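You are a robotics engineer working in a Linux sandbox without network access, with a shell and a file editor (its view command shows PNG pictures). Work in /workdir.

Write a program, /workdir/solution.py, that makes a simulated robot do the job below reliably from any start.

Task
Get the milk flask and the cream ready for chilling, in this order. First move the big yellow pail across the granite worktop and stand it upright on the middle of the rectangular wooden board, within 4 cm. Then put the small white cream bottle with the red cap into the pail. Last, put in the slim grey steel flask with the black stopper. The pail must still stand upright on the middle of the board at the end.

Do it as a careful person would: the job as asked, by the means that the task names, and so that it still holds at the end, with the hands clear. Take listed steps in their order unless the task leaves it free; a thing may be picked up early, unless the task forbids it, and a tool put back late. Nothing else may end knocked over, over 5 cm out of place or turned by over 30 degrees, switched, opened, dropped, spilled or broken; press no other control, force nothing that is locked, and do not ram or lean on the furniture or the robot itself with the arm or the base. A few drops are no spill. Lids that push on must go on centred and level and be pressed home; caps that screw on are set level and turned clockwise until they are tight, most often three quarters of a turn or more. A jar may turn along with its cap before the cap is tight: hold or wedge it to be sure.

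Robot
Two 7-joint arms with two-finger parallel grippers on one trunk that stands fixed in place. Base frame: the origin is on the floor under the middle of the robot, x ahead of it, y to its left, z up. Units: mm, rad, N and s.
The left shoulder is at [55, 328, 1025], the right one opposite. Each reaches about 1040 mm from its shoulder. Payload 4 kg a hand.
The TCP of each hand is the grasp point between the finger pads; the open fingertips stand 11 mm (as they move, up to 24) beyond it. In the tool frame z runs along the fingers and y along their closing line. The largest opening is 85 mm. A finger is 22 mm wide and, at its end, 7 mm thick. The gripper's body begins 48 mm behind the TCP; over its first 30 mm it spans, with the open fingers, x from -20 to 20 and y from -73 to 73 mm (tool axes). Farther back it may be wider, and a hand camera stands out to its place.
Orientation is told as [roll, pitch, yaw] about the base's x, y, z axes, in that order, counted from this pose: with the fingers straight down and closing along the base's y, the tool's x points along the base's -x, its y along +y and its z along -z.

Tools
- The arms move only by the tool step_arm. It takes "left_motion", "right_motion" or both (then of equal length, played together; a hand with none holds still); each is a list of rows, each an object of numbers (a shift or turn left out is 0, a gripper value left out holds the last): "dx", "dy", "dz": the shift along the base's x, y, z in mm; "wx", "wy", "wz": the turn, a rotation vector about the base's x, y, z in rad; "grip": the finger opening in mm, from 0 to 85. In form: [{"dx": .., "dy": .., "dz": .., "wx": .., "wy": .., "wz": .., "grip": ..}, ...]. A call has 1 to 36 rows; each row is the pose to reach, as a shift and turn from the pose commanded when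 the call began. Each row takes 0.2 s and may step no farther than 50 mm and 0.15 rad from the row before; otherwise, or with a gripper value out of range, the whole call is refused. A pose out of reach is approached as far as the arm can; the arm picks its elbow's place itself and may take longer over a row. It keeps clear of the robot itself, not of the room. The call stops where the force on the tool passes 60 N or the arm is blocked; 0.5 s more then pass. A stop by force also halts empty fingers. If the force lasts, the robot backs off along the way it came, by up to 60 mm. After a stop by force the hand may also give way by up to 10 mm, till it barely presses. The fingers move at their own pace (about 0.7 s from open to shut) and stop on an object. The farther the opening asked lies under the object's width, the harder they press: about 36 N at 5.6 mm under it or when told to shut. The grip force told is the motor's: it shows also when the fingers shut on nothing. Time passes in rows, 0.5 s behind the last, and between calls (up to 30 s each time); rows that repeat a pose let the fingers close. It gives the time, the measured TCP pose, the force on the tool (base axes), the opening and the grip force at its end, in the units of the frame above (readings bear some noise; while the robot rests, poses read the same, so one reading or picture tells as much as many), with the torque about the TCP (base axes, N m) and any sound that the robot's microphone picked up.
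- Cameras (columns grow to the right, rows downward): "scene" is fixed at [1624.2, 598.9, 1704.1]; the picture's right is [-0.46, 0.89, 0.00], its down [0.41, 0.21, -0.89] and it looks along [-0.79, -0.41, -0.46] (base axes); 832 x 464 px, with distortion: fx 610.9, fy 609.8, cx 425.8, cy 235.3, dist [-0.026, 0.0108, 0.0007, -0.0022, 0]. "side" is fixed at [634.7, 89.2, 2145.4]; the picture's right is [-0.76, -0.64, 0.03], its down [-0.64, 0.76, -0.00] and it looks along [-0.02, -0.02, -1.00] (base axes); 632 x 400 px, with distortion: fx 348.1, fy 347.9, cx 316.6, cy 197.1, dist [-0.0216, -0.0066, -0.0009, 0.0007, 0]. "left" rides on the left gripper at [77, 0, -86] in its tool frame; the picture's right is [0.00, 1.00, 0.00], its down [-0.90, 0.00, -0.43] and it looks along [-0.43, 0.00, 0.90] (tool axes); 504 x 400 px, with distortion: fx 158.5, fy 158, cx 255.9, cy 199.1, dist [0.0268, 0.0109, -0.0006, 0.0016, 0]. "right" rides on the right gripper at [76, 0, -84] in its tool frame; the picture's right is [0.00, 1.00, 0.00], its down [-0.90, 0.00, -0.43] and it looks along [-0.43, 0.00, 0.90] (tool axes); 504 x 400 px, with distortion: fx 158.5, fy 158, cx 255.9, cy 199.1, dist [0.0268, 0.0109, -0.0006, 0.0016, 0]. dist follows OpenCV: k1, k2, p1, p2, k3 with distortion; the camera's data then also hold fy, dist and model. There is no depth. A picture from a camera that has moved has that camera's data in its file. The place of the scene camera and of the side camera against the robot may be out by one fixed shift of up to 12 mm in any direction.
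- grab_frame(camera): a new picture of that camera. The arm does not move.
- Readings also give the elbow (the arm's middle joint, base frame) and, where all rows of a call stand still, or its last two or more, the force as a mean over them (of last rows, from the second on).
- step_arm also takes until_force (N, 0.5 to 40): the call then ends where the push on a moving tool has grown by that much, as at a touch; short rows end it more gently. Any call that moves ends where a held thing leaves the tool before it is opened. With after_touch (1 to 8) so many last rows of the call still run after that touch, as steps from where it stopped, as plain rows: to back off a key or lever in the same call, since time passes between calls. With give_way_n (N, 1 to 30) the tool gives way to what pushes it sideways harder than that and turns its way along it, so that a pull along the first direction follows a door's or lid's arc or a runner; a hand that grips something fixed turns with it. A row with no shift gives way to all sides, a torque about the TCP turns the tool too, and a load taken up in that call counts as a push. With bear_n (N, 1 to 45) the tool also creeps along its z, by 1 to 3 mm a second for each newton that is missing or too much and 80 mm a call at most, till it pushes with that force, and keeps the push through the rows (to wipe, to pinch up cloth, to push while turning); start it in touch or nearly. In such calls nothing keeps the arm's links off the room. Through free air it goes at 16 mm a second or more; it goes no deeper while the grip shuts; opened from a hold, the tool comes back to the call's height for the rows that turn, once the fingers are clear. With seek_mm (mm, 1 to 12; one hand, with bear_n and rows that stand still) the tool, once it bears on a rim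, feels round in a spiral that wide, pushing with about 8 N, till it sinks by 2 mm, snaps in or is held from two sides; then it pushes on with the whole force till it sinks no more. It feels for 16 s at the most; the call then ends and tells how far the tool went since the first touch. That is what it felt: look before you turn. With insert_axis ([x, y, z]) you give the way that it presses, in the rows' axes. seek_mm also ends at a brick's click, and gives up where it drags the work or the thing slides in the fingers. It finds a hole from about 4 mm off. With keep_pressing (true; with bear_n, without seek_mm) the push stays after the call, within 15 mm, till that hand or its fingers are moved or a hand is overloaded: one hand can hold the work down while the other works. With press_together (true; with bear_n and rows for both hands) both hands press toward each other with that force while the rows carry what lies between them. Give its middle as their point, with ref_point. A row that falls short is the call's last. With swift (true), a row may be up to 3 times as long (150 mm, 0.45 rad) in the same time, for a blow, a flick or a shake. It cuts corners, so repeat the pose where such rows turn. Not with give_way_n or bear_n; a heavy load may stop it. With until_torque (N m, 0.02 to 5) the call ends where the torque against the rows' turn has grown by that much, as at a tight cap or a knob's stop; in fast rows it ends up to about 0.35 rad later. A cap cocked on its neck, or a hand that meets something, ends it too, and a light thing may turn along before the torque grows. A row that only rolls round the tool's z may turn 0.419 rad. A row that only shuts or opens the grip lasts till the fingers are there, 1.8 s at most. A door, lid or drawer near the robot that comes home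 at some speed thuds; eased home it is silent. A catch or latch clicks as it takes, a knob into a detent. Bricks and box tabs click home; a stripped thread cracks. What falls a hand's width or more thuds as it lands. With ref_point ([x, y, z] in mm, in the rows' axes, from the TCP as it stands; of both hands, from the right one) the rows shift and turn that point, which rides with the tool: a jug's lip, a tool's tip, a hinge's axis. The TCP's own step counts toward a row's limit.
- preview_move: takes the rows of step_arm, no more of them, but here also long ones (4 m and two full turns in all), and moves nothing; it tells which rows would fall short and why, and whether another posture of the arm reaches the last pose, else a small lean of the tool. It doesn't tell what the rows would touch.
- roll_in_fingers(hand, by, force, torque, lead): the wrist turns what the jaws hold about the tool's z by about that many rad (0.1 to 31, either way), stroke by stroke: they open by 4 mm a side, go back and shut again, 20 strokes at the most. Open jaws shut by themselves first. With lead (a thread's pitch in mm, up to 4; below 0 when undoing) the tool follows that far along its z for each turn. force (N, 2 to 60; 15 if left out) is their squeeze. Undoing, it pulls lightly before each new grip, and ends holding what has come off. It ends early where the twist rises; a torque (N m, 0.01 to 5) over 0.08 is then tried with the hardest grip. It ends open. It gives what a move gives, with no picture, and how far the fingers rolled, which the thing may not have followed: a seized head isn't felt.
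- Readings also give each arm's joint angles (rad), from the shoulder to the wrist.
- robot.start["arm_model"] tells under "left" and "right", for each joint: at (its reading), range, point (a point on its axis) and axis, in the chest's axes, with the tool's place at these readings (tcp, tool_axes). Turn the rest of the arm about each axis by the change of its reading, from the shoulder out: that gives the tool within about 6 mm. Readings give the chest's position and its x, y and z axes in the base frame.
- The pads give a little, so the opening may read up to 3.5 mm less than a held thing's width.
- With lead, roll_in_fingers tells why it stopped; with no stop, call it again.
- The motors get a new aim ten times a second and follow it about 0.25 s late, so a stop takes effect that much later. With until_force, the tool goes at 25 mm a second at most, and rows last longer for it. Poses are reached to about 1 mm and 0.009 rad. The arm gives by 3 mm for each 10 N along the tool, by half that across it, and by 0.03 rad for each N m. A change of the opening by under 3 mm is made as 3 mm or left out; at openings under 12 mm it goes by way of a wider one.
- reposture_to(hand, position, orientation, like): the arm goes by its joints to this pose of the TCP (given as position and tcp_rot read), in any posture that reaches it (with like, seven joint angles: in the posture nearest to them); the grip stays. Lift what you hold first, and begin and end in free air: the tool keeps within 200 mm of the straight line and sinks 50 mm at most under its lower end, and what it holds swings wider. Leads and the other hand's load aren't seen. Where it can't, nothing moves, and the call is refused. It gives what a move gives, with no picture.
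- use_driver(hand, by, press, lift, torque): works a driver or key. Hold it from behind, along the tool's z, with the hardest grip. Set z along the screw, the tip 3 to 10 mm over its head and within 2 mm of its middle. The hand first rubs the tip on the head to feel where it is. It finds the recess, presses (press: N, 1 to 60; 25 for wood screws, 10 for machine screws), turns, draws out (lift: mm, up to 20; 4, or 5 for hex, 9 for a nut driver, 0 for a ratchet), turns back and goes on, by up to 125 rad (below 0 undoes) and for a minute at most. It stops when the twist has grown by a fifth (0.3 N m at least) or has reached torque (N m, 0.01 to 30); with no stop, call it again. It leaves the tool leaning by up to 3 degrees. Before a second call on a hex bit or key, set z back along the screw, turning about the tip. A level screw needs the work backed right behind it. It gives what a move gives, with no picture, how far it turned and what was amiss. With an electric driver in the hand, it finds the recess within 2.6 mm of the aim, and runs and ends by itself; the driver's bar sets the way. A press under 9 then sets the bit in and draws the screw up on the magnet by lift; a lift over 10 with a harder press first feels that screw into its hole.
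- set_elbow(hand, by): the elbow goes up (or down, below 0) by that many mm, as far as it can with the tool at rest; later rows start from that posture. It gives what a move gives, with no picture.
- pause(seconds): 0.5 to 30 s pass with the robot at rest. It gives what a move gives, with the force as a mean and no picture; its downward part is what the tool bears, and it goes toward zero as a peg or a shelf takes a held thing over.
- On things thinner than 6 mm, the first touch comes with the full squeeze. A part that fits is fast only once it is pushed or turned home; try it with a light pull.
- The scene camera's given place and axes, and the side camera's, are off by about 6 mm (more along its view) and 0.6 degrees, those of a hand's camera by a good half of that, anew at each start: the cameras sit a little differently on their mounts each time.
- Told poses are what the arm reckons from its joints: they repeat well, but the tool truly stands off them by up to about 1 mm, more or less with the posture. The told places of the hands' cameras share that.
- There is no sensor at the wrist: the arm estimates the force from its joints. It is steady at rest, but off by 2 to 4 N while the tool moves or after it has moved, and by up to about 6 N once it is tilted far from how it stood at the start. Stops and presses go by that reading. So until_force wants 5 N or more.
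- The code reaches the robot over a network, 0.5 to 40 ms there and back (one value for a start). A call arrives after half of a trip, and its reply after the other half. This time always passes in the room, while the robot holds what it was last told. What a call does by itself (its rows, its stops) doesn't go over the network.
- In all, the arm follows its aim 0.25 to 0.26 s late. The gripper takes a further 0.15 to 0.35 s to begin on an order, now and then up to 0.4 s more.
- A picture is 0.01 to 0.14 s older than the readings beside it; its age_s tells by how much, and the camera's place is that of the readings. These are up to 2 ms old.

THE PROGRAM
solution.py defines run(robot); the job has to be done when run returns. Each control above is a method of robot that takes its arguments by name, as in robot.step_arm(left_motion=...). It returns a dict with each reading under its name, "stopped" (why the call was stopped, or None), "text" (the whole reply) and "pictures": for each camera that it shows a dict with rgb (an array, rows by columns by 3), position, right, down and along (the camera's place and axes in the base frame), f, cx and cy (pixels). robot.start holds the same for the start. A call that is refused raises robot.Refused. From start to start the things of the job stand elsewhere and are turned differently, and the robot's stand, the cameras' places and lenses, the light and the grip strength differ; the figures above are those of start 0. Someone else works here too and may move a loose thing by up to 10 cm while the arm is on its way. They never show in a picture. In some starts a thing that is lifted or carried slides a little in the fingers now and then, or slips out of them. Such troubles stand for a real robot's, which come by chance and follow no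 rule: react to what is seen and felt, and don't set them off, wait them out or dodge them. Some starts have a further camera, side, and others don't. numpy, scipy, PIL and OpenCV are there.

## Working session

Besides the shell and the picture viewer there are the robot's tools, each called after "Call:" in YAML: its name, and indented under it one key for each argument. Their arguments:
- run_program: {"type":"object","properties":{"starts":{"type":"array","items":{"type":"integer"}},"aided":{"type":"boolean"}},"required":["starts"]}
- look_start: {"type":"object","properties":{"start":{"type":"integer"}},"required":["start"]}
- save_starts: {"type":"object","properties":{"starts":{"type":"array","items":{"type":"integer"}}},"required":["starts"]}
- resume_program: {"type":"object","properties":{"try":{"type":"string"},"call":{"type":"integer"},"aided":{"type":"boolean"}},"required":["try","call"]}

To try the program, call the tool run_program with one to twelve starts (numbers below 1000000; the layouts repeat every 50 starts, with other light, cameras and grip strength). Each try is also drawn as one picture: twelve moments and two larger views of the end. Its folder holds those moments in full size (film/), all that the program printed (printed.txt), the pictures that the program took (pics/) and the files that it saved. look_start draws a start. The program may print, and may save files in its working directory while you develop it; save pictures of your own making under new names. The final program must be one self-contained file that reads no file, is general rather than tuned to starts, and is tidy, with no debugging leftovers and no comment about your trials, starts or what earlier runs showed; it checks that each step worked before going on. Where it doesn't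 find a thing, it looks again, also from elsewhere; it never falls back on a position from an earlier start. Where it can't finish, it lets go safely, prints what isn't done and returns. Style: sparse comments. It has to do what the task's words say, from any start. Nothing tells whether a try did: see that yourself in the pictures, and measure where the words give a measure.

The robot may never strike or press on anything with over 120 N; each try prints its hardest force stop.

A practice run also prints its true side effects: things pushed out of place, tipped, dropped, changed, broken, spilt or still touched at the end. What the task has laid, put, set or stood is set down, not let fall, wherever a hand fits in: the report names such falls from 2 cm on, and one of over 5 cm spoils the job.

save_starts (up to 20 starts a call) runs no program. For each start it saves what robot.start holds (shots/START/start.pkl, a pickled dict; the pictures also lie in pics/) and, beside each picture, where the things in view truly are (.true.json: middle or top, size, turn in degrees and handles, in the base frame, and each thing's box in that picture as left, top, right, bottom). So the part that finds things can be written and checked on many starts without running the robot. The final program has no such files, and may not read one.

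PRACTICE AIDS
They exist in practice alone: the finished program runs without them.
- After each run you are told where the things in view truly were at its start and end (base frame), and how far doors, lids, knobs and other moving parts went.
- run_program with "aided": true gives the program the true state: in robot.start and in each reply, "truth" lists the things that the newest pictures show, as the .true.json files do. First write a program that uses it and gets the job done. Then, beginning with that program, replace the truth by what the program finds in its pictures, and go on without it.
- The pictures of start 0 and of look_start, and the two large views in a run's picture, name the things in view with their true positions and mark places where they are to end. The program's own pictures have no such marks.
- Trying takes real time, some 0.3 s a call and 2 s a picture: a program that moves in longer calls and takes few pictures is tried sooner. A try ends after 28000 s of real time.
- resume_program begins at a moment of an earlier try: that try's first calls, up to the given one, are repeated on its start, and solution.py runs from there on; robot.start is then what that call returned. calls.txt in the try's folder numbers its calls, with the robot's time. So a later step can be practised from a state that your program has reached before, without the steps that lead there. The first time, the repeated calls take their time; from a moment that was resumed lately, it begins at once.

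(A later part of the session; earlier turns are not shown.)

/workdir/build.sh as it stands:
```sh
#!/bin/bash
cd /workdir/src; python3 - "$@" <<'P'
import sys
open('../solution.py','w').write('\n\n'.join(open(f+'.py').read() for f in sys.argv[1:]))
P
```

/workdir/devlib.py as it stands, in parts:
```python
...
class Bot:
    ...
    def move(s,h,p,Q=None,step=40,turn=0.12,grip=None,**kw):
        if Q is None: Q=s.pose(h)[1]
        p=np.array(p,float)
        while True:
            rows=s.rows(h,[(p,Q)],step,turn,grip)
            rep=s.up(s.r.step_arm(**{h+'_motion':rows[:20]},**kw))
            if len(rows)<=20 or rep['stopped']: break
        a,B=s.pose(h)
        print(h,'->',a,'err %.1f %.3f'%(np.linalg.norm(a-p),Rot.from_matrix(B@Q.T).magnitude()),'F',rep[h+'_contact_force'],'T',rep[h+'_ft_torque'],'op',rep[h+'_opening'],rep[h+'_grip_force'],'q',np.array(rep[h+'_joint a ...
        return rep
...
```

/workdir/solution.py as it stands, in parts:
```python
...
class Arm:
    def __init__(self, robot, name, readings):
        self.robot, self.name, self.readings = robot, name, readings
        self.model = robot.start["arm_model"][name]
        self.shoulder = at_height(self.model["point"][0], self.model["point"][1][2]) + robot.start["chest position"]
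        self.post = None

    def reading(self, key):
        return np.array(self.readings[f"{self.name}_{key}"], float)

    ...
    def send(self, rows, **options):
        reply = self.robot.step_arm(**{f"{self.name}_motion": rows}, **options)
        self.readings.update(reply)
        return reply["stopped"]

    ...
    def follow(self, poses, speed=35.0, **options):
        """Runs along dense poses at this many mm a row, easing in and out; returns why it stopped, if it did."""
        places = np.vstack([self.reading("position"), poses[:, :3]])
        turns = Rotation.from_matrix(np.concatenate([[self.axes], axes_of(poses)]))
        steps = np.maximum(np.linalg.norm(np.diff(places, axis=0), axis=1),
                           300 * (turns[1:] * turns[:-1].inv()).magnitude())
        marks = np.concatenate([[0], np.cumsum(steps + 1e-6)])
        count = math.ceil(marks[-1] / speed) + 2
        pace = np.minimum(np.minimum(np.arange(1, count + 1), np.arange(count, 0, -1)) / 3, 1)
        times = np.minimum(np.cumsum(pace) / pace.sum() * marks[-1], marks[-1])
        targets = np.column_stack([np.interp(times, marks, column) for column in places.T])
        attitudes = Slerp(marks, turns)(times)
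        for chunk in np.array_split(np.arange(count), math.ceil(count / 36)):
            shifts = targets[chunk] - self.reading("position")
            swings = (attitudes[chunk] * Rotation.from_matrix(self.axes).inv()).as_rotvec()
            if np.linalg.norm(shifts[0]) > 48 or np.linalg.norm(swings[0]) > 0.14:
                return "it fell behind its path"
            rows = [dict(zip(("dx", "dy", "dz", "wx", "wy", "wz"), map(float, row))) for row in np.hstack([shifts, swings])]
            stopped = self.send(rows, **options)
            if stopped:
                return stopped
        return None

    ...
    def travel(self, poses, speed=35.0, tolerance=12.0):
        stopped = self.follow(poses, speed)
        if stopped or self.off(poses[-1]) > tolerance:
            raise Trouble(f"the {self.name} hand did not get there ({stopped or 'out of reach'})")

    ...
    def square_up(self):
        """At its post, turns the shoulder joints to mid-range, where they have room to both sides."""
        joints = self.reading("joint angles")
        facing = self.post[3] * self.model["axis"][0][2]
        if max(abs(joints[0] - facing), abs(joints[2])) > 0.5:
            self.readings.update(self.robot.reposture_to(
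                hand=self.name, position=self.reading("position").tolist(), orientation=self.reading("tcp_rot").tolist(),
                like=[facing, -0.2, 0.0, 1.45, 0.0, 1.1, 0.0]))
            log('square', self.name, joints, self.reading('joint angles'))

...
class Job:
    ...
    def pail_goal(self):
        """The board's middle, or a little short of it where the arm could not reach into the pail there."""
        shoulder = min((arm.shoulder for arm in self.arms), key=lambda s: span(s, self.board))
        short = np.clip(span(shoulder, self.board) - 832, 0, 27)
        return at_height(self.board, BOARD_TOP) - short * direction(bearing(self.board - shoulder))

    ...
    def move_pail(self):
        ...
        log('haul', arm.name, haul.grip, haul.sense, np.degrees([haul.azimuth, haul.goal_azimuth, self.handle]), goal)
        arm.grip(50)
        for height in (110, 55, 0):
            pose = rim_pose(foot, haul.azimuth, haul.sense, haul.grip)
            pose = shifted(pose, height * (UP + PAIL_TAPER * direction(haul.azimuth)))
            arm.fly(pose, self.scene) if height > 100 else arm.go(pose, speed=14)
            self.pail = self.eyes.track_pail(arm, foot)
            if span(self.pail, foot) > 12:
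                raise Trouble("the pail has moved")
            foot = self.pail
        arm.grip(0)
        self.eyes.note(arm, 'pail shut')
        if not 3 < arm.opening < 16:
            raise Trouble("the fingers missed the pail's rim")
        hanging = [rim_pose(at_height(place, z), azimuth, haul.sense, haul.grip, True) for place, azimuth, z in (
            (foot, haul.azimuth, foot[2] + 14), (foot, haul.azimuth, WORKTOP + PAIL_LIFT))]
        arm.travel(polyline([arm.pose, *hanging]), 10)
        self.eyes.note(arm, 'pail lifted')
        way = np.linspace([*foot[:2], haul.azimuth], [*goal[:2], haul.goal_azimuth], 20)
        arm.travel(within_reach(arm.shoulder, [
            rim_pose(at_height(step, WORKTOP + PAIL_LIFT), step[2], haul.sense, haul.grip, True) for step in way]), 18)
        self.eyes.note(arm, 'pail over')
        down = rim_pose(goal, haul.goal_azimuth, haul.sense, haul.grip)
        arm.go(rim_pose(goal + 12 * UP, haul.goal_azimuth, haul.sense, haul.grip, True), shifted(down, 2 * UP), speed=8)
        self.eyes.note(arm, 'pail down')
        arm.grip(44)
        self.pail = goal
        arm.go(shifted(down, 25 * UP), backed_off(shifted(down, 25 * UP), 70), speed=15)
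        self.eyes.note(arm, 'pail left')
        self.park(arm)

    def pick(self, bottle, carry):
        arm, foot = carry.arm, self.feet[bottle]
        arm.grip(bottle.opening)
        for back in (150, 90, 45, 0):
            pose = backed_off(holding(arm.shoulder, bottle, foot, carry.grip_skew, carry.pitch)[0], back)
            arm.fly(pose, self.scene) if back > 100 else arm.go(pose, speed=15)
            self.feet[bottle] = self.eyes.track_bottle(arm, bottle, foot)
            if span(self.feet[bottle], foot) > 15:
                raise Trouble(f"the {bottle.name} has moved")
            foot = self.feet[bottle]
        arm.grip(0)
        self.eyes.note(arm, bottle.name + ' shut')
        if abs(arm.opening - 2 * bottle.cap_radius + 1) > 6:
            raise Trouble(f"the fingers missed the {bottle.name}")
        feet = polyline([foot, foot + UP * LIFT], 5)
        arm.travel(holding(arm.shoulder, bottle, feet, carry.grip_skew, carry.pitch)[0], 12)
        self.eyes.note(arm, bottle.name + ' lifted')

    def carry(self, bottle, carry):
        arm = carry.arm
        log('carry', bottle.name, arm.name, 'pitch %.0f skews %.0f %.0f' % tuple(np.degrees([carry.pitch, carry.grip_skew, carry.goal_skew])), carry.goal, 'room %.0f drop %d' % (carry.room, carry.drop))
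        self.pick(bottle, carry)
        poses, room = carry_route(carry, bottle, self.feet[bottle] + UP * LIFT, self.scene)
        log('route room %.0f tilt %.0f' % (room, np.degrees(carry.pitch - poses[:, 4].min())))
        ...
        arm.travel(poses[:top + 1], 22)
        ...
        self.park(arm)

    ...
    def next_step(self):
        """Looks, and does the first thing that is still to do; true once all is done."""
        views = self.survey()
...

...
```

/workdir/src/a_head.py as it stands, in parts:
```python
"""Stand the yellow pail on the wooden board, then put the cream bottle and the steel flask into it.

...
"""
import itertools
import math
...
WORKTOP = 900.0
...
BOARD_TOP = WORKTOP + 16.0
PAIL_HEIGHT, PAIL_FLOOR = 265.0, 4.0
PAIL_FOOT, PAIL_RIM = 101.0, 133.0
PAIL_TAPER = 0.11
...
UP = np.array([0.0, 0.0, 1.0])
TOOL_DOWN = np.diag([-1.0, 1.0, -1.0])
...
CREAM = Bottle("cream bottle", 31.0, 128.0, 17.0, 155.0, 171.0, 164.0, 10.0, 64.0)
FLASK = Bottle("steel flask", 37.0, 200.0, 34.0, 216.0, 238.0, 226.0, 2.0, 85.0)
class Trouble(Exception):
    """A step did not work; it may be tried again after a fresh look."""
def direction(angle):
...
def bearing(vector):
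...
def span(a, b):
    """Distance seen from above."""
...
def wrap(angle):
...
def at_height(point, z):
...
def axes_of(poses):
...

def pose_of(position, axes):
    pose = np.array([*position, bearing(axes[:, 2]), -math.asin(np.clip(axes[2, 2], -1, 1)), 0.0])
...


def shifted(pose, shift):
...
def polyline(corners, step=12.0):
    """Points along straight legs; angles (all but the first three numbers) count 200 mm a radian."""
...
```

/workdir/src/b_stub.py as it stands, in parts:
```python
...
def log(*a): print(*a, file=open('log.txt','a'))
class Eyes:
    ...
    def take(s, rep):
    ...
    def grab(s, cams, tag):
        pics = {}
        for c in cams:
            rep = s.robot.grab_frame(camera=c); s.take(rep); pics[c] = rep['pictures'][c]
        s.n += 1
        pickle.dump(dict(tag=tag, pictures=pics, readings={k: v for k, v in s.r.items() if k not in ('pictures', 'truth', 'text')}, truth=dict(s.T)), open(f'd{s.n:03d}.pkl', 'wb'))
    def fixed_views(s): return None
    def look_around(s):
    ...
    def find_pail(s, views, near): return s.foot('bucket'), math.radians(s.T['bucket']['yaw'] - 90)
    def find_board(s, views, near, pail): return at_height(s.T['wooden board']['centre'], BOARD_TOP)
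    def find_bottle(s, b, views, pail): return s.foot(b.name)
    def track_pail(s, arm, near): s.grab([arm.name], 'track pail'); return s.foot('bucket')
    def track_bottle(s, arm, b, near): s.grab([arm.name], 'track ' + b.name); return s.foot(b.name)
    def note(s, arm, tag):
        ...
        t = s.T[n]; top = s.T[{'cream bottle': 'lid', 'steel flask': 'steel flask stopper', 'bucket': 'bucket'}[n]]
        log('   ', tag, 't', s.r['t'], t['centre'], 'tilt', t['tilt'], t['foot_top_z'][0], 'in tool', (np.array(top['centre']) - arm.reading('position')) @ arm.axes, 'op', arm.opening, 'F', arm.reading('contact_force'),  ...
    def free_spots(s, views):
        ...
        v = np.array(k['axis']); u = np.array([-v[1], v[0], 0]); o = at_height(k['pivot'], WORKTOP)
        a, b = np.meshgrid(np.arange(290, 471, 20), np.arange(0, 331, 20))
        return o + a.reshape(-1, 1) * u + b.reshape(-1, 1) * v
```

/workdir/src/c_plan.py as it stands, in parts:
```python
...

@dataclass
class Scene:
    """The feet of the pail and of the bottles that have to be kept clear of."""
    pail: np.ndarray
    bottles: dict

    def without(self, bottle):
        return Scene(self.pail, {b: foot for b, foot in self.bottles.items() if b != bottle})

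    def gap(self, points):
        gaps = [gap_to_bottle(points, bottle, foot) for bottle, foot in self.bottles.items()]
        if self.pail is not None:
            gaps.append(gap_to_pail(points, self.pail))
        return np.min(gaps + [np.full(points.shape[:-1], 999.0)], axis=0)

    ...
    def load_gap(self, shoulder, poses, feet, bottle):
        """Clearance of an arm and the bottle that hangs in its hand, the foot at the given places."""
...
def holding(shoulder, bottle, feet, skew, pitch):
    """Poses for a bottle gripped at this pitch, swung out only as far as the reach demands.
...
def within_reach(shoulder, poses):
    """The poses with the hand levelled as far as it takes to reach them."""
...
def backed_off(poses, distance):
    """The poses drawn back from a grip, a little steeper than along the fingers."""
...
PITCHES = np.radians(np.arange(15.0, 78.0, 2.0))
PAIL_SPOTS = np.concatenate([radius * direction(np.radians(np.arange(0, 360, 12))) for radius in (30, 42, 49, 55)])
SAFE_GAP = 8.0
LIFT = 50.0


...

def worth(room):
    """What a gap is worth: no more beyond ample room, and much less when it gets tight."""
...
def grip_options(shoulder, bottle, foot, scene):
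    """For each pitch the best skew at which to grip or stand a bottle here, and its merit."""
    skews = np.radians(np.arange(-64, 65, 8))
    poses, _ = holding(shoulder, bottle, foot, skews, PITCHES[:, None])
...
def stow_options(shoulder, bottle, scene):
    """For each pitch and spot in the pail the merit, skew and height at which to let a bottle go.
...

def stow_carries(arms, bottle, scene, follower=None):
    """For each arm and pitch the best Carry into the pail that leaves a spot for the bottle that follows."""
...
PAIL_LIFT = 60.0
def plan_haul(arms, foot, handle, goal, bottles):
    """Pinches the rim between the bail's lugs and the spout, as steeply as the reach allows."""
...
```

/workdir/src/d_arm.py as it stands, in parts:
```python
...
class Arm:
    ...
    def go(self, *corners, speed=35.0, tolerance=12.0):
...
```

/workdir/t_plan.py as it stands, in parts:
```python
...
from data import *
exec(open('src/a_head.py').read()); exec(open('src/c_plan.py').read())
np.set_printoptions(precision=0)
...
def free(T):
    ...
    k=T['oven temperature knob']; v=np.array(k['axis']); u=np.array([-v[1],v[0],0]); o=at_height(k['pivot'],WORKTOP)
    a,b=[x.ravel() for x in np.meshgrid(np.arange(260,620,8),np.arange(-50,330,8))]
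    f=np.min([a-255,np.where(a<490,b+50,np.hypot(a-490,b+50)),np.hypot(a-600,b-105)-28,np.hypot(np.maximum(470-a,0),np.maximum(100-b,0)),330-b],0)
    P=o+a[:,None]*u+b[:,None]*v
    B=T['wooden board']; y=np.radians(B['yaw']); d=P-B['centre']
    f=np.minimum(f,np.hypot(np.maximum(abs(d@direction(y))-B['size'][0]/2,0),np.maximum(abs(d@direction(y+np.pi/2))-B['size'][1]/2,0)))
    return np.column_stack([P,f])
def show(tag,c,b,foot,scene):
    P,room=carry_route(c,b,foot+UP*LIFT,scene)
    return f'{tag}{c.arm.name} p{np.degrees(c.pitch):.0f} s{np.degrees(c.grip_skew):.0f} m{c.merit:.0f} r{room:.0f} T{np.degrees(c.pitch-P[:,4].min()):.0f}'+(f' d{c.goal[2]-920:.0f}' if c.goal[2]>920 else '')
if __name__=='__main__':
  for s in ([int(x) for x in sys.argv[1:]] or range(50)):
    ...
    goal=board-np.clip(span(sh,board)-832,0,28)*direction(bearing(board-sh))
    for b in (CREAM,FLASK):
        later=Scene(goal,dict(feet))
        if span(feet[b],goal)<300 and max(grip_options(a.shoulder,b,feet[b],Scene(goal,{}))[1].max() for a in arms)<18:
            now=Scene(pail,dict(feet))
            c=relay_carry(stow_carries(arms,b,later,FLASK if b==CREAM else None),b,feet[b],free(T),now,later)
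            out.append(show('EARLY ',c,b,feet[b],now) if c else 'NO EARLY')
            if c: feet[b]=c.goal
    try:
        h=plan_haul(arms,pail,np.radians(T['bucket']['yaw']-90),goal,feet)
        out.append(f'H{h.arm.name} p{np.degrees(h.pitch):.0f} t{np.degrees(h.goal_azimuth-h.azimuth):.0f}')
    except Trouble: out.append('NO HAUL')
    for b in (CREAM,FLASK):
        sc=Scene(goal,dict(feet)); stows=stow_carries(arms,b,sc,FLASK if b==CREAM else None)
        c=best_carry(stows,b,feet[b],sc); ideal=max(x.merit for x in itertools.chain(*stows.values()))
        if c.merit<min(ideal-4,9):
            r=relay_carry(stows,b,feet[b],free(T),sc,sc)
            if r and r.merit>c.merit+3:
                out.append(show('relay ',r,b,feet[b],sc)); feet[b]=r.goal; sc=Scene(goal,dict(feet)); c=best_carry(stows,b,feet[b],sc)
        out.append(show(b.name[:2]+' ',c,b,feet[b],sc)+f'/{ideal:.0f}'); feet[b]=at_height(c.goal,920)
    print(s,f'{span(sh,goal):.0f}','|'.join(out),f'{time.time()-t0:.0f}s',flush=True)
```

```bash
cd /workdir && python3 - <<'E'
p='src/c_plan.py'; s=open(p).read()
a=s.index('@dataclass\nclass Carry'); b=s.index('def worth')
s=s[:a]+'''@dataclass
class Carry:
    """One move of a bottle: which arm grips it how, and where it is let go."""
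    bottle: Bottle
    arm: "Arm"
    pitch: float
    goal: np.ndarray
    goal_skew: float
    merit: float
    grip_skew: float = 0.0


'''+s[b:]
s=s.replace('''    def gap(self, points):
''','''    def after(self, carry):
        return Scene(self.pail, {**self.bottles, carry.bottle: carry.goal})

    def in_pail(self, place):
        return span(place, self.pail) < PAIL_FOOT

    def gap(self, points):
''')
s=s.replace("np.arange(-64, 65, 8)","np.arange(-48, 49, 8)")
a=s.index('def stow_carries'); b=s.index('@dataclass\nclass Haul')
s=s[:a]+'''def stow_carries(arms, bottle, scene, follower):
    """For each arm and pitch the best Carry into the pail that leaves a spot for the bottle that follows."""
    left_over = np.full(len(PAIL_SPOTS), 18.0)
    if follower:
        merits = [stow_options(arm.shoulder, follower, scene.without(bottle))[0] for arm in arms]
        apart = span(PAIL_SPOTS[:, None], PAIL_SPOTS[None]) - bottle.radius - follower.radius
        left_over = np.minimum(worth(apart), np.max(merits, axis=(0, 1))).max(1)
    carries = {}
    for arm in arms:
        merit, skew, height = stow_options(arm.shoulder, bottle, scene)
        merit = 0.8 * np.minimum(merit, left_over) + 0.1 * (merit + left_over)
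        carries[arm] = [Carry(bottle, arm, PITCHES[k], scene.pail + PAIL_SPOTS[i] + UP * (PAIL_FLOOR + height[k, i]),
                              skew[k, i], merit[k, i]) for k, i in enumerate(merit.argmax(1))]
    return carries


def carry_route(carry, scene):
    """Poses that take a bottle from over its place to over its goal, and their merit."""
    bottle, shoulder, goal = carry.bottle, carry.arm.shoulder, carry.goal
    start, scene = scene.bottles[bottle] + UP * LIFT, scene.without(bottle)
    if scene.in_pail(goal):
        high = scene.pail[2] + PAIL_HEIGHT + 35
        toward = direction(bearing(scene.pail - start)) * max(span(start, scene.pail) - 230, 0)
        home, inward = direction(bearing(shoulder - start)), direction(bearing(shoulder - goal))
        routes = [[start, at_height(start + part * toward + pull * home, high), at_height(goal + short * inward, high),
                   at_height(goal + short * inward / 2, high - 110), goal + UP * 15]
                  for part, pull, short in itertools.product((1, 0.5, 0), (0, 60, 120), (0, 30, 60))]
    else:
        across = np.cross(UP, direction(bearing(goal - start)))
        end, high = at_height(goal, start[2]), WORKTOP + FLASK.height + 30
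        routes = [[start, (start + end) / 2 + swerve * across, end] for swerve in (0, 50, -50, 100, -100)]
        routes.append([start, at_height(start, high), at_height(goal, high), end])
    options = []
    for corners in routes:
        feet = polyline(corners, 10)
        done = np.concatenate([[0], np.cumsum(span(feet[1:], feet[:-1]))])
        skews = np.interp(done, [0, max(done[-1] - 120, done[-1] / 2)], [carry.grip_skew, carry.goal_skew])
        poses, tilt = holding(shoulder, bottle, feet, skews, carry.pitch)
        gaps = scene.load_gap(shoulder, poses, feet, bottle)
        merit = worth(gaps.min()) + 4 - 60 * max(tilt.max() - 0.33, 0)
        options.append((merit + 0.3 * np.minimum(gaps, 30).mean() - 30 * tilt.max() - 0.1 * len(feet), poses, merit))
    return max(options, key=lambda option: option[0])[1:]


def best_carry(carries, scene):
    """The best of these carries, given by arm and pitch, once the grip and the way are taken into account."""
    options = []
    for arm, by_pitch in carries.items():
        bottle = by_pitch[0].bottle
        for carry, skew, merit in zip(by_pitch, *grip_options(arm.shoulder, bottle, scene.bottles[bottle], scene)):
            options.append(replace(carry, grip_skew=skew, merit=min(merit, carry.merit) + 0.01 * merit))
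    options.sort(key=lambda option: -option.merit)
    best = None
    for carry in options[:3]:
        if best is None or carry.merit > max(best.merit + 1, HOPELESS):
            carry.merit = min(carry.merit, carry_route(carry, scene)[1])
            best = carry if best is None or carry.merit > best.merit else best
    return best


def worktop_carries(arms, bottle, spots, hopes, now, later):
    """Carries to spread-out free spots of the worktop, the most hopeful first; a spot is x, y, z and its free radius."""
    places, free = spots[:, :3], spots[:, 3] - bottle.radius
    for scene in (now, later):
        free = np.minimum(free, scene.without(bottle).gap(places + UP * 100) - bottle.radius - 30)
        free = np.minimum(free, span(places, scene.pail) - PAIL_RIM - bottle.radius - 30)
    cramp = 0.4 * np.maximum(25 - free, 0)
    hopes = np.where(free > 6, hopes - cramp, -math.inf)
    for _ in range(10):
        if not (hopes > HOPELESS).any():
            return
        i = hopes.argmax()
        hopes[span(places, places[i]) < 40] = -math.inf
        carries = {arm: [Carry(bottle, arm, pitch, places[i], skew, merit - 6 * abs(pitch - 0.7))
                         for pitch, skew, merit in zip(PITCHES, *grip_options(arm.shoulder, bottle, places[i], now))]
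                   for arm in arms}
        carry = best_carry(carries, now)
        if carry.merit > SAFE_GAP:
            yield carry, cramp[i]


def plan_bottle(arms, bottle, follower, free_spots, now, later):
    """The next Carry toward getting a bottle into the pail, with the pail as it is now and as it will stand.

    That is straight into the pail if it can be, else to a spot that the better arm reaches; if the
    follower is in the way of both, it is stood aside first.
    """
    stows = stow_carries(arms, bottle, later, follower)
    good = min(max(carry.merit for carry in itertools.chain(*stows.values())) - 4, 10)
    direct = best_carry(stows, later)
    if direct.merit >= good:
        return direct
    spots = free_spots()
    places = spots[:, :3]
    hopes = np.full(len(places), -math.inf)
    for carry in itertools.chain(*stows.values()):
        shoulder = carry.arm.shoulder
        _, tilt = holding(shoulder, bottle, places + 12 * direction(bearing(places - shoulder)), 0.0, carry.pitch)
        hopes = np.maximum(hopes, np.where(tilt == 0, carry.merit - 0.01 * span(places, shoulder), -math.inf))

    def best_way(now, later):
        best = best_carry(stows, later)
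        for relay, cramp in worktop_carries(arms, bottle, spots, hopes, now, later):
            relay.merit = min(relay.merit, best_carry(stows, later.after(relay)).merit) - cramp - 2
            best = max(best, relay, key=lambda carry: carry.merit)
            if best.merit >= good + 1:
                break
        return best

    best = best_way(now, later)
    if best.merit < good - 2 and follower:
        nearest = np.min([span(places, arm.shoulder) for arm in arms], axis=0)
        aside = 0.1 * np.minimum(span(places, now.bottles[bottle]), 200) - 0.02 * nearest
        for carry, cramp in worktop_carries(arms, follower, spots, aside, now, later):
            carry.merit = min(carry.merit, best_way(now.after(carry), later.after(carry)).merit) - cramp - 2
            best = max(best, carry, key=lambda carry: carry.merit)
            if best.merit >= good:
                break
    if best.merit < HOPELESS:
        raise Trouble(f"there is no way to get at the {bottle.name}")
    return best


'''+s[b:]
s=s.replace("SAFE_GAP = 8.0\n","SAFE_GAP = 8.0\nHOPELESS = -50.0\n")
open(p,'w').write(s)
p='t_plan.py'; s=open(p).read()
a=s.index('def show'); b=s.index("if __name__")
s=s[:a]+'''def show(c,scene):
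    P,room=carry_route(c,scene)
    return ('' if scene.in_pail(c.goal) else 'relay ')+f'{c.bottle.name[:2]} {c.arm.name} p{np.degrees(c.pitch):.0f} s{np.degrees(c.grip_skew):.0f} m{c.merit:.0f} r{room-4:.0f} T{np.degrees(c.pitch-P[:,4].min()):.0f}'+(f' d{c.goal[2]-920:.0f}' if c.goal[2]>920 else '')
'''+s[b:]
a=s.index("    for b in (CREAM,FLASK):\n        later")
s=s[:a]+'''    try:
        for b in (CREAM,FLASK):
          for _ in range(3):
            later=Scene(goal,dict(feet)); now=Scene(pail,dict(feet))
            if span(feet[b],goal)<300 and max(grip_options(a.shoulder,b,feet[b],Scene(goal,{}))[1].max() for a in arms)<20:
                c=plan_bottle(arms,b,FLASK if b==CREAM else None,lambda:free(T),now,later)
                if later.in_pail(c.goal): break
                out.append('EARLY '+show(c,now)); feet[c.bottle]=c.goal
        h=plan_haul(arms,pail,np.radians(T['bucket']['yaw']-90),goal,feet)
        out.append(f'H{h.arm.name} p{np.degrees(h.pitch):.0f} t{np.degrees(h.goal_azimuth-h.azimuth):.0f}')
        for b in (CREAM,FLASK):
          for _ in range(4):
            sc=Scene(goal,dict(feet))
            c=plan_bottle(arms,b,FLASK if b==CREAM else None,lambda:free(T),sc,sc)
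            out.append(show(c,sc)); feet[c.bottle]=c.goal
            if sc.in_pail(c.goal): feet[b]=at_height(c.goal,920); break
          else: out.append('NO END')
    except Trouble as t: out.append('NO '+str(t))
    print(s,f'{span(sh,goal):.0f}','|'.join(out),f'{time.time()-t0:.0f}s',flush=True)
'''
open(p,'w').write(s)
E
cat > plan_all.sh <<'E'
python3 t_plan.py $(seq 0 2 $1) > /tmp/p1 & python3 t_plan.py $(seq 1 2 $1) > /tmp/p2; wait; cat /tmp/p1 /tmp/p2 | sort -n > /tmp/p; python3 - <<'P'
import re
for l in open('/tmp/p'):
    m=[int(x) for x in re.findall(r' m(-?\d+)',l)]; r=[int(x) for x in re.findall(r' r(-?\d+)',l)]; t=[int(x) for x in re.findall(r' T(-?\d+)',l)]
    if 'NO' in l or min(m)<7 or min(r)<6 or max(t)>20 or (int(l.split()[0])<50 and ('EARLY' in l or re.search('relay st.*cr ',l))): print(l,end='')
P
E
bash plan_all.sh 149
```

```text
25 830 HL p50 t-30|relay st L p41 s0 m11 r18 T0|relay cr R p41 s0 m13 r18 T0|cr L p47 s16 m17 r15 T14|st L p41 s0 m17 r15 T14 13s
33 797 EARLY relay cr L p33 s8 m15 r18 T2|HL p50 t-10|cr L p49 s0 m17 r15 T12|relay st R p41 s0 m15 r18 T0|st L p41 s0 m17 r15 T11 10s
35 903 HL p40 t-30|relay cr R p41 s0 m-27 r18 T0|cr L p35 s0 m-25 r13 T11 d42|relay st R p41 s0 m-5 r18 T1|st L p41 s0 m-3 r11 T17 d18 7s
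43 801 EARLY relay cr L p37 s0 m14 r18 T2|HL p50 t-10|cr L p49 s8 m16 r15 T13|st L p41 s0 m18 r15 T11 1s
47 876 HL p45 t-30|relay cr R p37 s16 m-6 r18 T1|cr L p39 s0 m-4 r18 T13 d18|relay st R p41 s0 m9 r18 T0|st L p37 s0 m11 r9 T15 11s
48 832 HL p50 t-40|relay st R p41 s0 m13 r18 T0|relay cr R p43 s0 m16 r18 T0|cr L p47 s0 m18 r15 T15|st R p37 s0 m18 r15 T14 7s
85 903 HL p40 t-30|relay cr R p41 s0 m-27 r18 T0|cr L p35 s0 m-25 r13 T11 d42|relay st R p37 s0 m-5 r18 T2|st L p41 s0 m-3 r11 T17 d18 7s
97 876 HL p45 t-30|relay cr R p37 s16 m-6 r18 T1|cr L p39 s0 m-4 r18 T13 d18|relay st R p41 s0 m9 r18 T0|st L p37 s0 m11 r9 T15 11s
135 903 HL p40 t-30|relay cr R p41 s0 m-27 r18 T0|cr L p35 s0 m-25 r13 T11 d42|relay st R p41 s0 m-5 r18 T1|st L p41 s0 m-3 r11 T17 d18 7s
147 876 HL p45 t-30|relay cr R p43 s0 m-6 r18 T0|cr L p39 s0 m-4 r18 T13 d18|relay st R p41 s0 m9 r18 T0|st L p37 s0 m11 r9 T15 10s
```

```bash
cd /workdir && df -h . | tail -1 && cat > src/d_arm.py <<'E'
# ---------------------------------------------------------------- the arms

LOOKOUT_HEIGHT = WORKTOP + 430.0


class Arm:
    def __init__(self, robot, name, readings):
        self.robot, self.name, self.readings = robot, name, readings
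        self.model = robot.start["arm_model"][name]
        self.shoulder = at_height(self.model["point"][0], self.model["point"][1][2]) + robot.start["chest position"]
        self.post = self.lookout(np.clip(bearing(self.reading("position") - self.shoulder), -0.7, 0.7), 420)
        self.trail = []

    def reading(self, key):
        return np.array(self.readings[f"{self.name}_{key}"], float)

    @property
    def axes(self):
        return Rotation.from_euler("xyz", self.reading("tcp_rot")).as_matrix() @ TOOL_DOWN

    @property
    def pose(self):
        return pose_of(self.reading("position"), self.axes)

    @property
    def opening(self):
        return float(self.reading("opening"))

    @property
    def loaded(self):
        return self.opening > 3 and self.reading("grip_force") > 10

    def lookout(self, heading, distance):
        return np.array([*at_height(self.shoulder + distance * direction(heading), LOOKOUT_HEIGHT), heading, 0.75, 0.0])

    def off(self, pose):
        turn = Rotation.from_matrix(self.axes @ axes_of(pose).T).magnitude()
        return max(np.linalg.norm(self.reading("position") - pose[:3]), 150 * turn)

    def send(self, rows, **options):
        reply = self.robot.step_arm(**{f"{self.name}_motion": rows}, **options)
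        self.readings.update(reply)
        return reply["stopped"]

    def grip(self, opening):
        self.send([{"grip": float(opening)}] * 2)

    def follow(self, poses, speed, **options):
        """Runs along dense poses at this many mm a row, easing in and out; returns why it stopped, if it did."""
        places = np.vstack([self.reading("position"), poses[:, :3]])
        turns = Rotation.from_matrix(np.concatenate([[self.axes], axes_of(poses)]))
        steps = np.maximum(np.linalg.norm(np.diff(places, axis=0), axis=1),
                           300 * (turns[1:] * turns[:-1].inv()).magnitude())
        marks = np.concatenate([[0], np.cumsum(steps + 1e-6)])
        count = math.ceil(marks[-1] / speed) + 2
        pace = np.minimum(np.minimum(np.arange(1, count + 1), np.arange(count, 0, -1)) / 3, 1)
        times = np.minimum(np.cumsum(pace) / pace.sum() * marks[-1], marks[-1])
        targets = np.column_stack([np.interp(times, marks, column) for column in places.T])
        attitudes = Slerp(marks, turns)(times)
        for chunk in np.array_split(np.arange(count), math.ceil(count / 36)):
            shifts = targets[chunk] - self.reading("position")
            swings = (attitudes[chunk] * Rotation.from_matrix(self.axes).inv()).as_rotvec()
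            rows = [dict(zip(("dx", "dy", "dz", "wx", "wy", "wz"), row)) for row in np.hstack([shifts, swings]).tolist()]
            try:
                stopped = self.send(rows, **options)
            except self.robot.Refused as refusal:
                stopped = str(refusal)
            if stopped:
                self.trail.extend(poses[:np.linalg.norm(poses[:, :3] - self.reading("position"), axis=1).argmin()])
                return stopped
        self.trail.extend(poses)
        return None

    def travel(self, poses, speed=35.0):
        stopped = self.follow(poses, speed)
        if stopped or self.off(poses[-1]) > 12:
            raise Trouble(f"the {self.name} hand did not get there ({stopped or 'out of reach'})")

    def path(self, *corners):
        return within_reach(self.shoulder, polyline([self.pose, *corners], 6))

    def unfold(self):
        """Rises from the start, spins the camera to the front the way that the last joint allows, and takes its post."""
        start = np.array([*self.reading("position"), bearing(self.axes[:, 0]), math.pi / 2, 0.0])
        raised = np.array([*at_height(start, WORKTOP + PAIL_HEIGHT + 70), *start[3:]])
        self.travel(polyline([start, raised]))
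        joint, way = self.reading("joint angles")[6], np.sign(self.model["axis"][6][2])
        spins = wrap(self.post[3] - start[3]) + 2 * math.pi * np.array([-1, 0, 1])
        spin = spins[np.abs(joint + way * spins).argmin()]
        self.travel(polyline([raised + [0, 0, 0, spin * part, 0, 0] for part in np.linspace(0, 1, 5)] + [self.post]), 40)
        self.square_up()

    def square_up(self):
        """At its post, turns the shoulder joints to mid-range, where they have room to both sides."""
        joints = self.reading("joint angles")
        facing = float(self.post[3] * self.model["axis"][0][2])
        if max(abs(joints[0] - facing), abs(joints[2])) > 0.5:
            with contextlib.suppress(self.robot.Refused):
                self.readings.update(self.robot.reposture_to(
                    hand=self.name, position=self.reading("position").tolist(),
                    orientation=self.reading("tcp_rot").tolist(), like=[facing, -0.2, 0.0, 1.45, 0.0, 1.1, 0.0]))

    def fly(self, pose):
        """Goes to a pose with the hand empty, over the top of things."""
        high = BOARD_TOP + PAIL_HEIGHT + 80
        above = [np.array([*at_height(p, max(p[2], high)), *p[3:]]) for p in (self.pose, pose)]
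        self.travel(self.path(*above, pose), 40)

    def park(self):
        if self.off(self.post) > 20:
            self.fly(self.post)
            self.square_up()
E
cat > src/e_job.py <<'E'
# ---------------------------------------------------------------- the job

TOUCH = 11.0


class Job:
    def __init__(self, robot):
        self.robot = robot
        self.readings = dict(robot.start)
        self.arms = [Arm(robot, name, self.readings) for name in ("left", "right")]
        self.eyes = Eyes(robot, self.arms, self.readings)
        self.board = self.pail = self.handle = None
        self.feet = {}
        self.hauls = 0

    @property
    def scene(self):
        return Scene(self.pail, dict(self.feet))

    def nearest_arm(self, place):
        return min(self.arms, key=lambda arm: span(arm.shoulder, place))

    def pail_goal(self):
        """The board's middle, or a little short of it where the arm could not reach into the pail there."""
        shoulder = self.nearest_arm(self.board).shoulder
        short = np.clip(span(shoulder, self.board) - 832, 0, 27)
        return at_height(self.board, BOARD_TOP) - short * direction(bearing(self.board - shoulder))

    def pail_placed(self):
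        shoulder = self.nearest_arm(self.board).shoulder
        too_far = span(shoulder, self.pail) > max(span(shoulder, self.pail_goal()), 845) + 8
        return span(self.pail, self.board) < 33 and not (too_far and self.hauls < 2)

    def look_at(self, arm, place):
        arm.fly(arm.lookout(bearing(place - arm.shoulder), np.clip(span(place, arm.shoulder) - 170, 420, 680)))
        views = self.eyes.grab([arm.name], 'look')
        arm.park()
        return views

    def survey(self):
        views = self.eyes.look_around()
        self.pail, self.handle = self.eyes.find_pail(views, self.pail)
        self.board = self.eyes.find_board(views, self.board, self.pail)
        for bottle in (CREAM, FLASK):
            self.feet[bottle] = self.eyes.find_bottle(bottle, views, self.pail)
        return views

    def free_spots(self, bottle):
        place = (self.board + self.feet[bottle]) / 2
        return self.eyes.free_spots(self.look_at(self.nearest_arm(self.feet[bottle]), place - [100, 0, 0]))

    def move_pail(self):
        goal = self.pail_goal()
        haul = plan_haul(self.arms, self.pail, self.handle, goal, self.feet)
        arm, foot = haul.arm, self.pail
        log('haul', arm.name, haul.pitch, haul.sense, np.degrees([haul.azimuth, haul.goal_azimuth, self.handle]), goal)
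        arm.grip(50)
        for height in (130, 55, 0):
            pose = shifted(haul.pose(foot, haul.azimuth), height * (UP + PAIL_TAPER * direction(haul.azimuth)))
            if height > 100:
                arm.fly(pose)
            else:
                log('  descend', arm.follow(arm.path(pose), 14, until_force=TOUCH), arm.off(pose))
            self.pail = self.eyes.track_pail(arm, foot)
            if span(self.pail, foot) > 12:
                raise Trouble("the pail has moved")
            if arm.off(pose) > 18:
                raise Trouble("the fingers did not get over the pail's rim")
            foot = self.pail if height else foot
        arm.grip(0)
        arm.trail = [arm.pose]
        self.eyes.note(arm, 'pail shut')
        if not 3 < arm.opening < 18:
            raise Trouble("the fingers missed the pail's rim")
        start = at_height(foot, WORKTOP + PAIL_LIFT)
        arm.travel(arm.path(haul.pose(foot + 14 * UP, haul.azimuth, True), haul.pose(start, haul.azimuth, True)), 10)
        self.eyes.note(arm, 'pail lifted')
        way = np.linspace([*start, haul.azimuth], [*at_height(goal, start[2]), haul.goal_azimuth], 20)
        arm.travel(within_reach(arm.shoulder, [haul.pose(step[:3], step[3], True) for step in way]), 18)
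        self.eyes.note(arm, 'pail over')
        down = haul.pose(goal, haul.goal_azimuth)
        arm.travel(arm.path(haul.pose(goal + 16 * UP, haul.goal_azimuth, True), shifted(down, 8 * UP)), 8)
        log('  down', arm.follow(arm.path(shifted(down, -9 * UP)), 3, until_force=TOUCH), arm.pose[:3] - down[:3])
        self.eyes.note(arm, 'pail down')
        arm.grip(44)
        self.pail, self.hauls = goal, self.hauls + 1
        clear = shifted(down, 25 * UP)
        arm.travel(arm.path(clear, backed_off(clear, 70)), 15)
        self.eyes.note(arm, 'pail left')
        arm.park()

    def pick(self, carry):
        arm, bottle = carry.arm, carry.bottle
        foot = self.feet[bottle]
        arm.grip(bottle.opening)
        for back in (150, 90, 45, 0):
            pose = backed_off(holding(arm.shoulder, bottle, foot, carry.grip_skew, carry.pitch)[0], back)
            if back > 100:
                arm.fly(pose)
            else:
                arm.travel(arm.path(pose), 15)
            seen = self.eyes.track_bottle(arm, bottle, foot)
            if span(seen, foot) > 15:
                raise Trouble(f"the {bottle.name} has moved")
            foot = seen if back else foot
        self.feet[bottle] = foot
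        arm.grip(0)
        arm.trail = [arm.pose]
        self.eyes.note(arm, bottle.name + ' shut')
        if abs(arm.opening - 2 * bottle.cap_radius + 1) > 6:
            raise Trouble(f"the fingers missed the {bottle.name}")
        feet = polyline([foot, foot + UP * LIFT], 5)
        arm.travel(holding(arm.shoulder, bottle, feet, carry.grip_skew, carry.pitch)[0], 12)
        self.eyes.note(arm, bottle.name + ' lifted')

    def carry(self, carry):
        arm, bottle = carry.arm, carry.bottle
        log('carry', bottle.name, arm.name, 'pitch %.0f skews %.0f %.0f' % tuple(np.degrees([carry.pitch, carry.grip_skew, carry.goal_skew])), carry.goal, 'merit %.0f' % carry.merit)
        self.pick(carry)
        poses, _ = carry_route(carry, self.scene)
        top = len(poses) - 1 - np.argmax(poses[::-1, 2] > poses[:, 2].max() - 8)
        arm.travel(poses[:top + 1], 22)
        self.eyes.note(arm, bottle.name + ' over')
        end = holding(arm.shoulder, bottle, carry.goal + UP * np.array([[15], [-4]]), carry.goal_skew, carry.pitch)[0]
        stopped = arm.follow(np.vstack([poses[top:], end[:1]]), 14, until_force=TOUCH)
        if not stopped:
            stopped = arm.follow(end[1:], 3, until_force=TOUCH)
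        log('  down', stopped, arm.pose[:3] - end[1, :3])
        self.eyes.note(arm, bottle.name + ' low')
        if arm.loaded and arm.off(end[1]) > 30:
            raise Trouble(f"the {bottle.name} met something on its way down")
        arm.grip(min(2 * bottle.cap_radius + 18, 85))
        arm.travel(arm.path(backed_off(arm.pose, 150)), 18)
        self.eyes.note(arm, bottle.name + ' left')
        arm.park()

    def plan(self, bottle, later):
        follower = FLASK if bottle == CREAM else None
        return plan_bottle(self.arms, bottle, follower, lambda: self.free_spots(bottle), self.scene, later)

    def next_step(self):
        """Looks, and does the first thing that is still to do; true once all is done."""
        self.survey()
        if not self.pail_placed():
            later = Scene(self.pail_goal(), dict(self.feet))
            for bottle, foot in self.feet.items():
                room = max(grip_options(arm.shoulder, bottle, foot, Scene(later.pail, {}))[1].max() for arm in self.arms)
                if room < 20 and span(foot, later.pail) < 300 and not self.scene.in_pail(foot):
                    carry = self.plan(bottle, later)
                    if not later.in_pail(carry.goal):
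                        self.carry(carry)
                        return False
            self.move_pail()
            return False
        for bottle in (CREAM, FLASK):
            if not self.scene.in_pail(self.feet[bottle]):
                self.carry(self.plan(bottle, self.scene))
                return False
        self.look_at(self.nearest_arm(self.pail), self.pail)
        return True

    def recover(self):
        """Puts back what a hand still holds, along the way that it came, and withdraws."""
        for arm in self.arms:
            if arm.off(arm.post) > 20:
                self.readings.update(self.robot.pause(seconds=1.0))
                self.eyes.note(arm, 'trouble')
                if arm.loaded:
                    log('PUT BACK', arm.follow(np.array(arm.trail[::-1]), 14, until_force=15))
                arm.grip(np.clip(arm.opening + 20, 44, 85))
                arm.follow(arm.path(backed_off(arm.pose, 120)), 15)
                arm.park()

    def run(self):
        for arm in self.arms:
            arm.unfold()
        for _ in range(14):
            try:
                if self.next_step():
                    print("Done.")
                    return
            except Trouble as trouble:
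                log("Trouble:", trouble)
                self.recover()
                if any(self.eyes.T[n]['tilt'] > 30 for n in ('bucket', 'cream bottle', 'steel flask')): return


def run(robot):
    Job(robot).run()
E
python3 - <<'E'
p='src/a_head.py'; s=open(p).read()
s=s.replace("import itertools","import contextlib\nimport itertools"); open(p,'w').write(s)
p='src/b_stub.py'; s=open(p).read()
a=s.index("        a, b = np.meshgrid")
s=s[:a]+'''        a,b=[x.ravel() for x in np.meshgrid(np.arange(260,620,8),np.arange(-50,330,8))]
        f=np.min([a-255,np.where(a<490,b+50,np.hypot(a-490,b+50)),np.hypot(a-600,b-105)-28,np.hypot(np.maximum(470-a,0),np.maximum(100-b,0)),330-b],0)
        P=o+a[:,None]*u+b[:,None]*v
        B=s.T['wooden board']; y=np.radians(B['yaw']); d=P-B['centre']
        f=np.minimum(f,np.hypot(np.maximum(abs(d@direction(y))-B['size'][0]/2,0),np.maximum(abs(d@direction(y+np.pi/2))-B['size'][1]/2,0)))
        return np.column_stack([P,f])
'''
s=s.replace("s.take(rep); pics[c]","s.take(rep); seen |= {t['name'] for t in rep['truth']}; pics[c]").replace("        pics = {}\n","        pics = {}; seen = set()\n").replace("truth=dict(s.T))","truth=dict(s.T), seen=seen)")
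s=s.replace(", 'q', arm.reading('joint angles'))",")")
open(p,'w').write(s)
E
./build.sh a_head c_plan b_stub d_arm e_job; python3 -c "import solution"
```

```text
/dev/vda        252G  2.2G   80G   3% /
```

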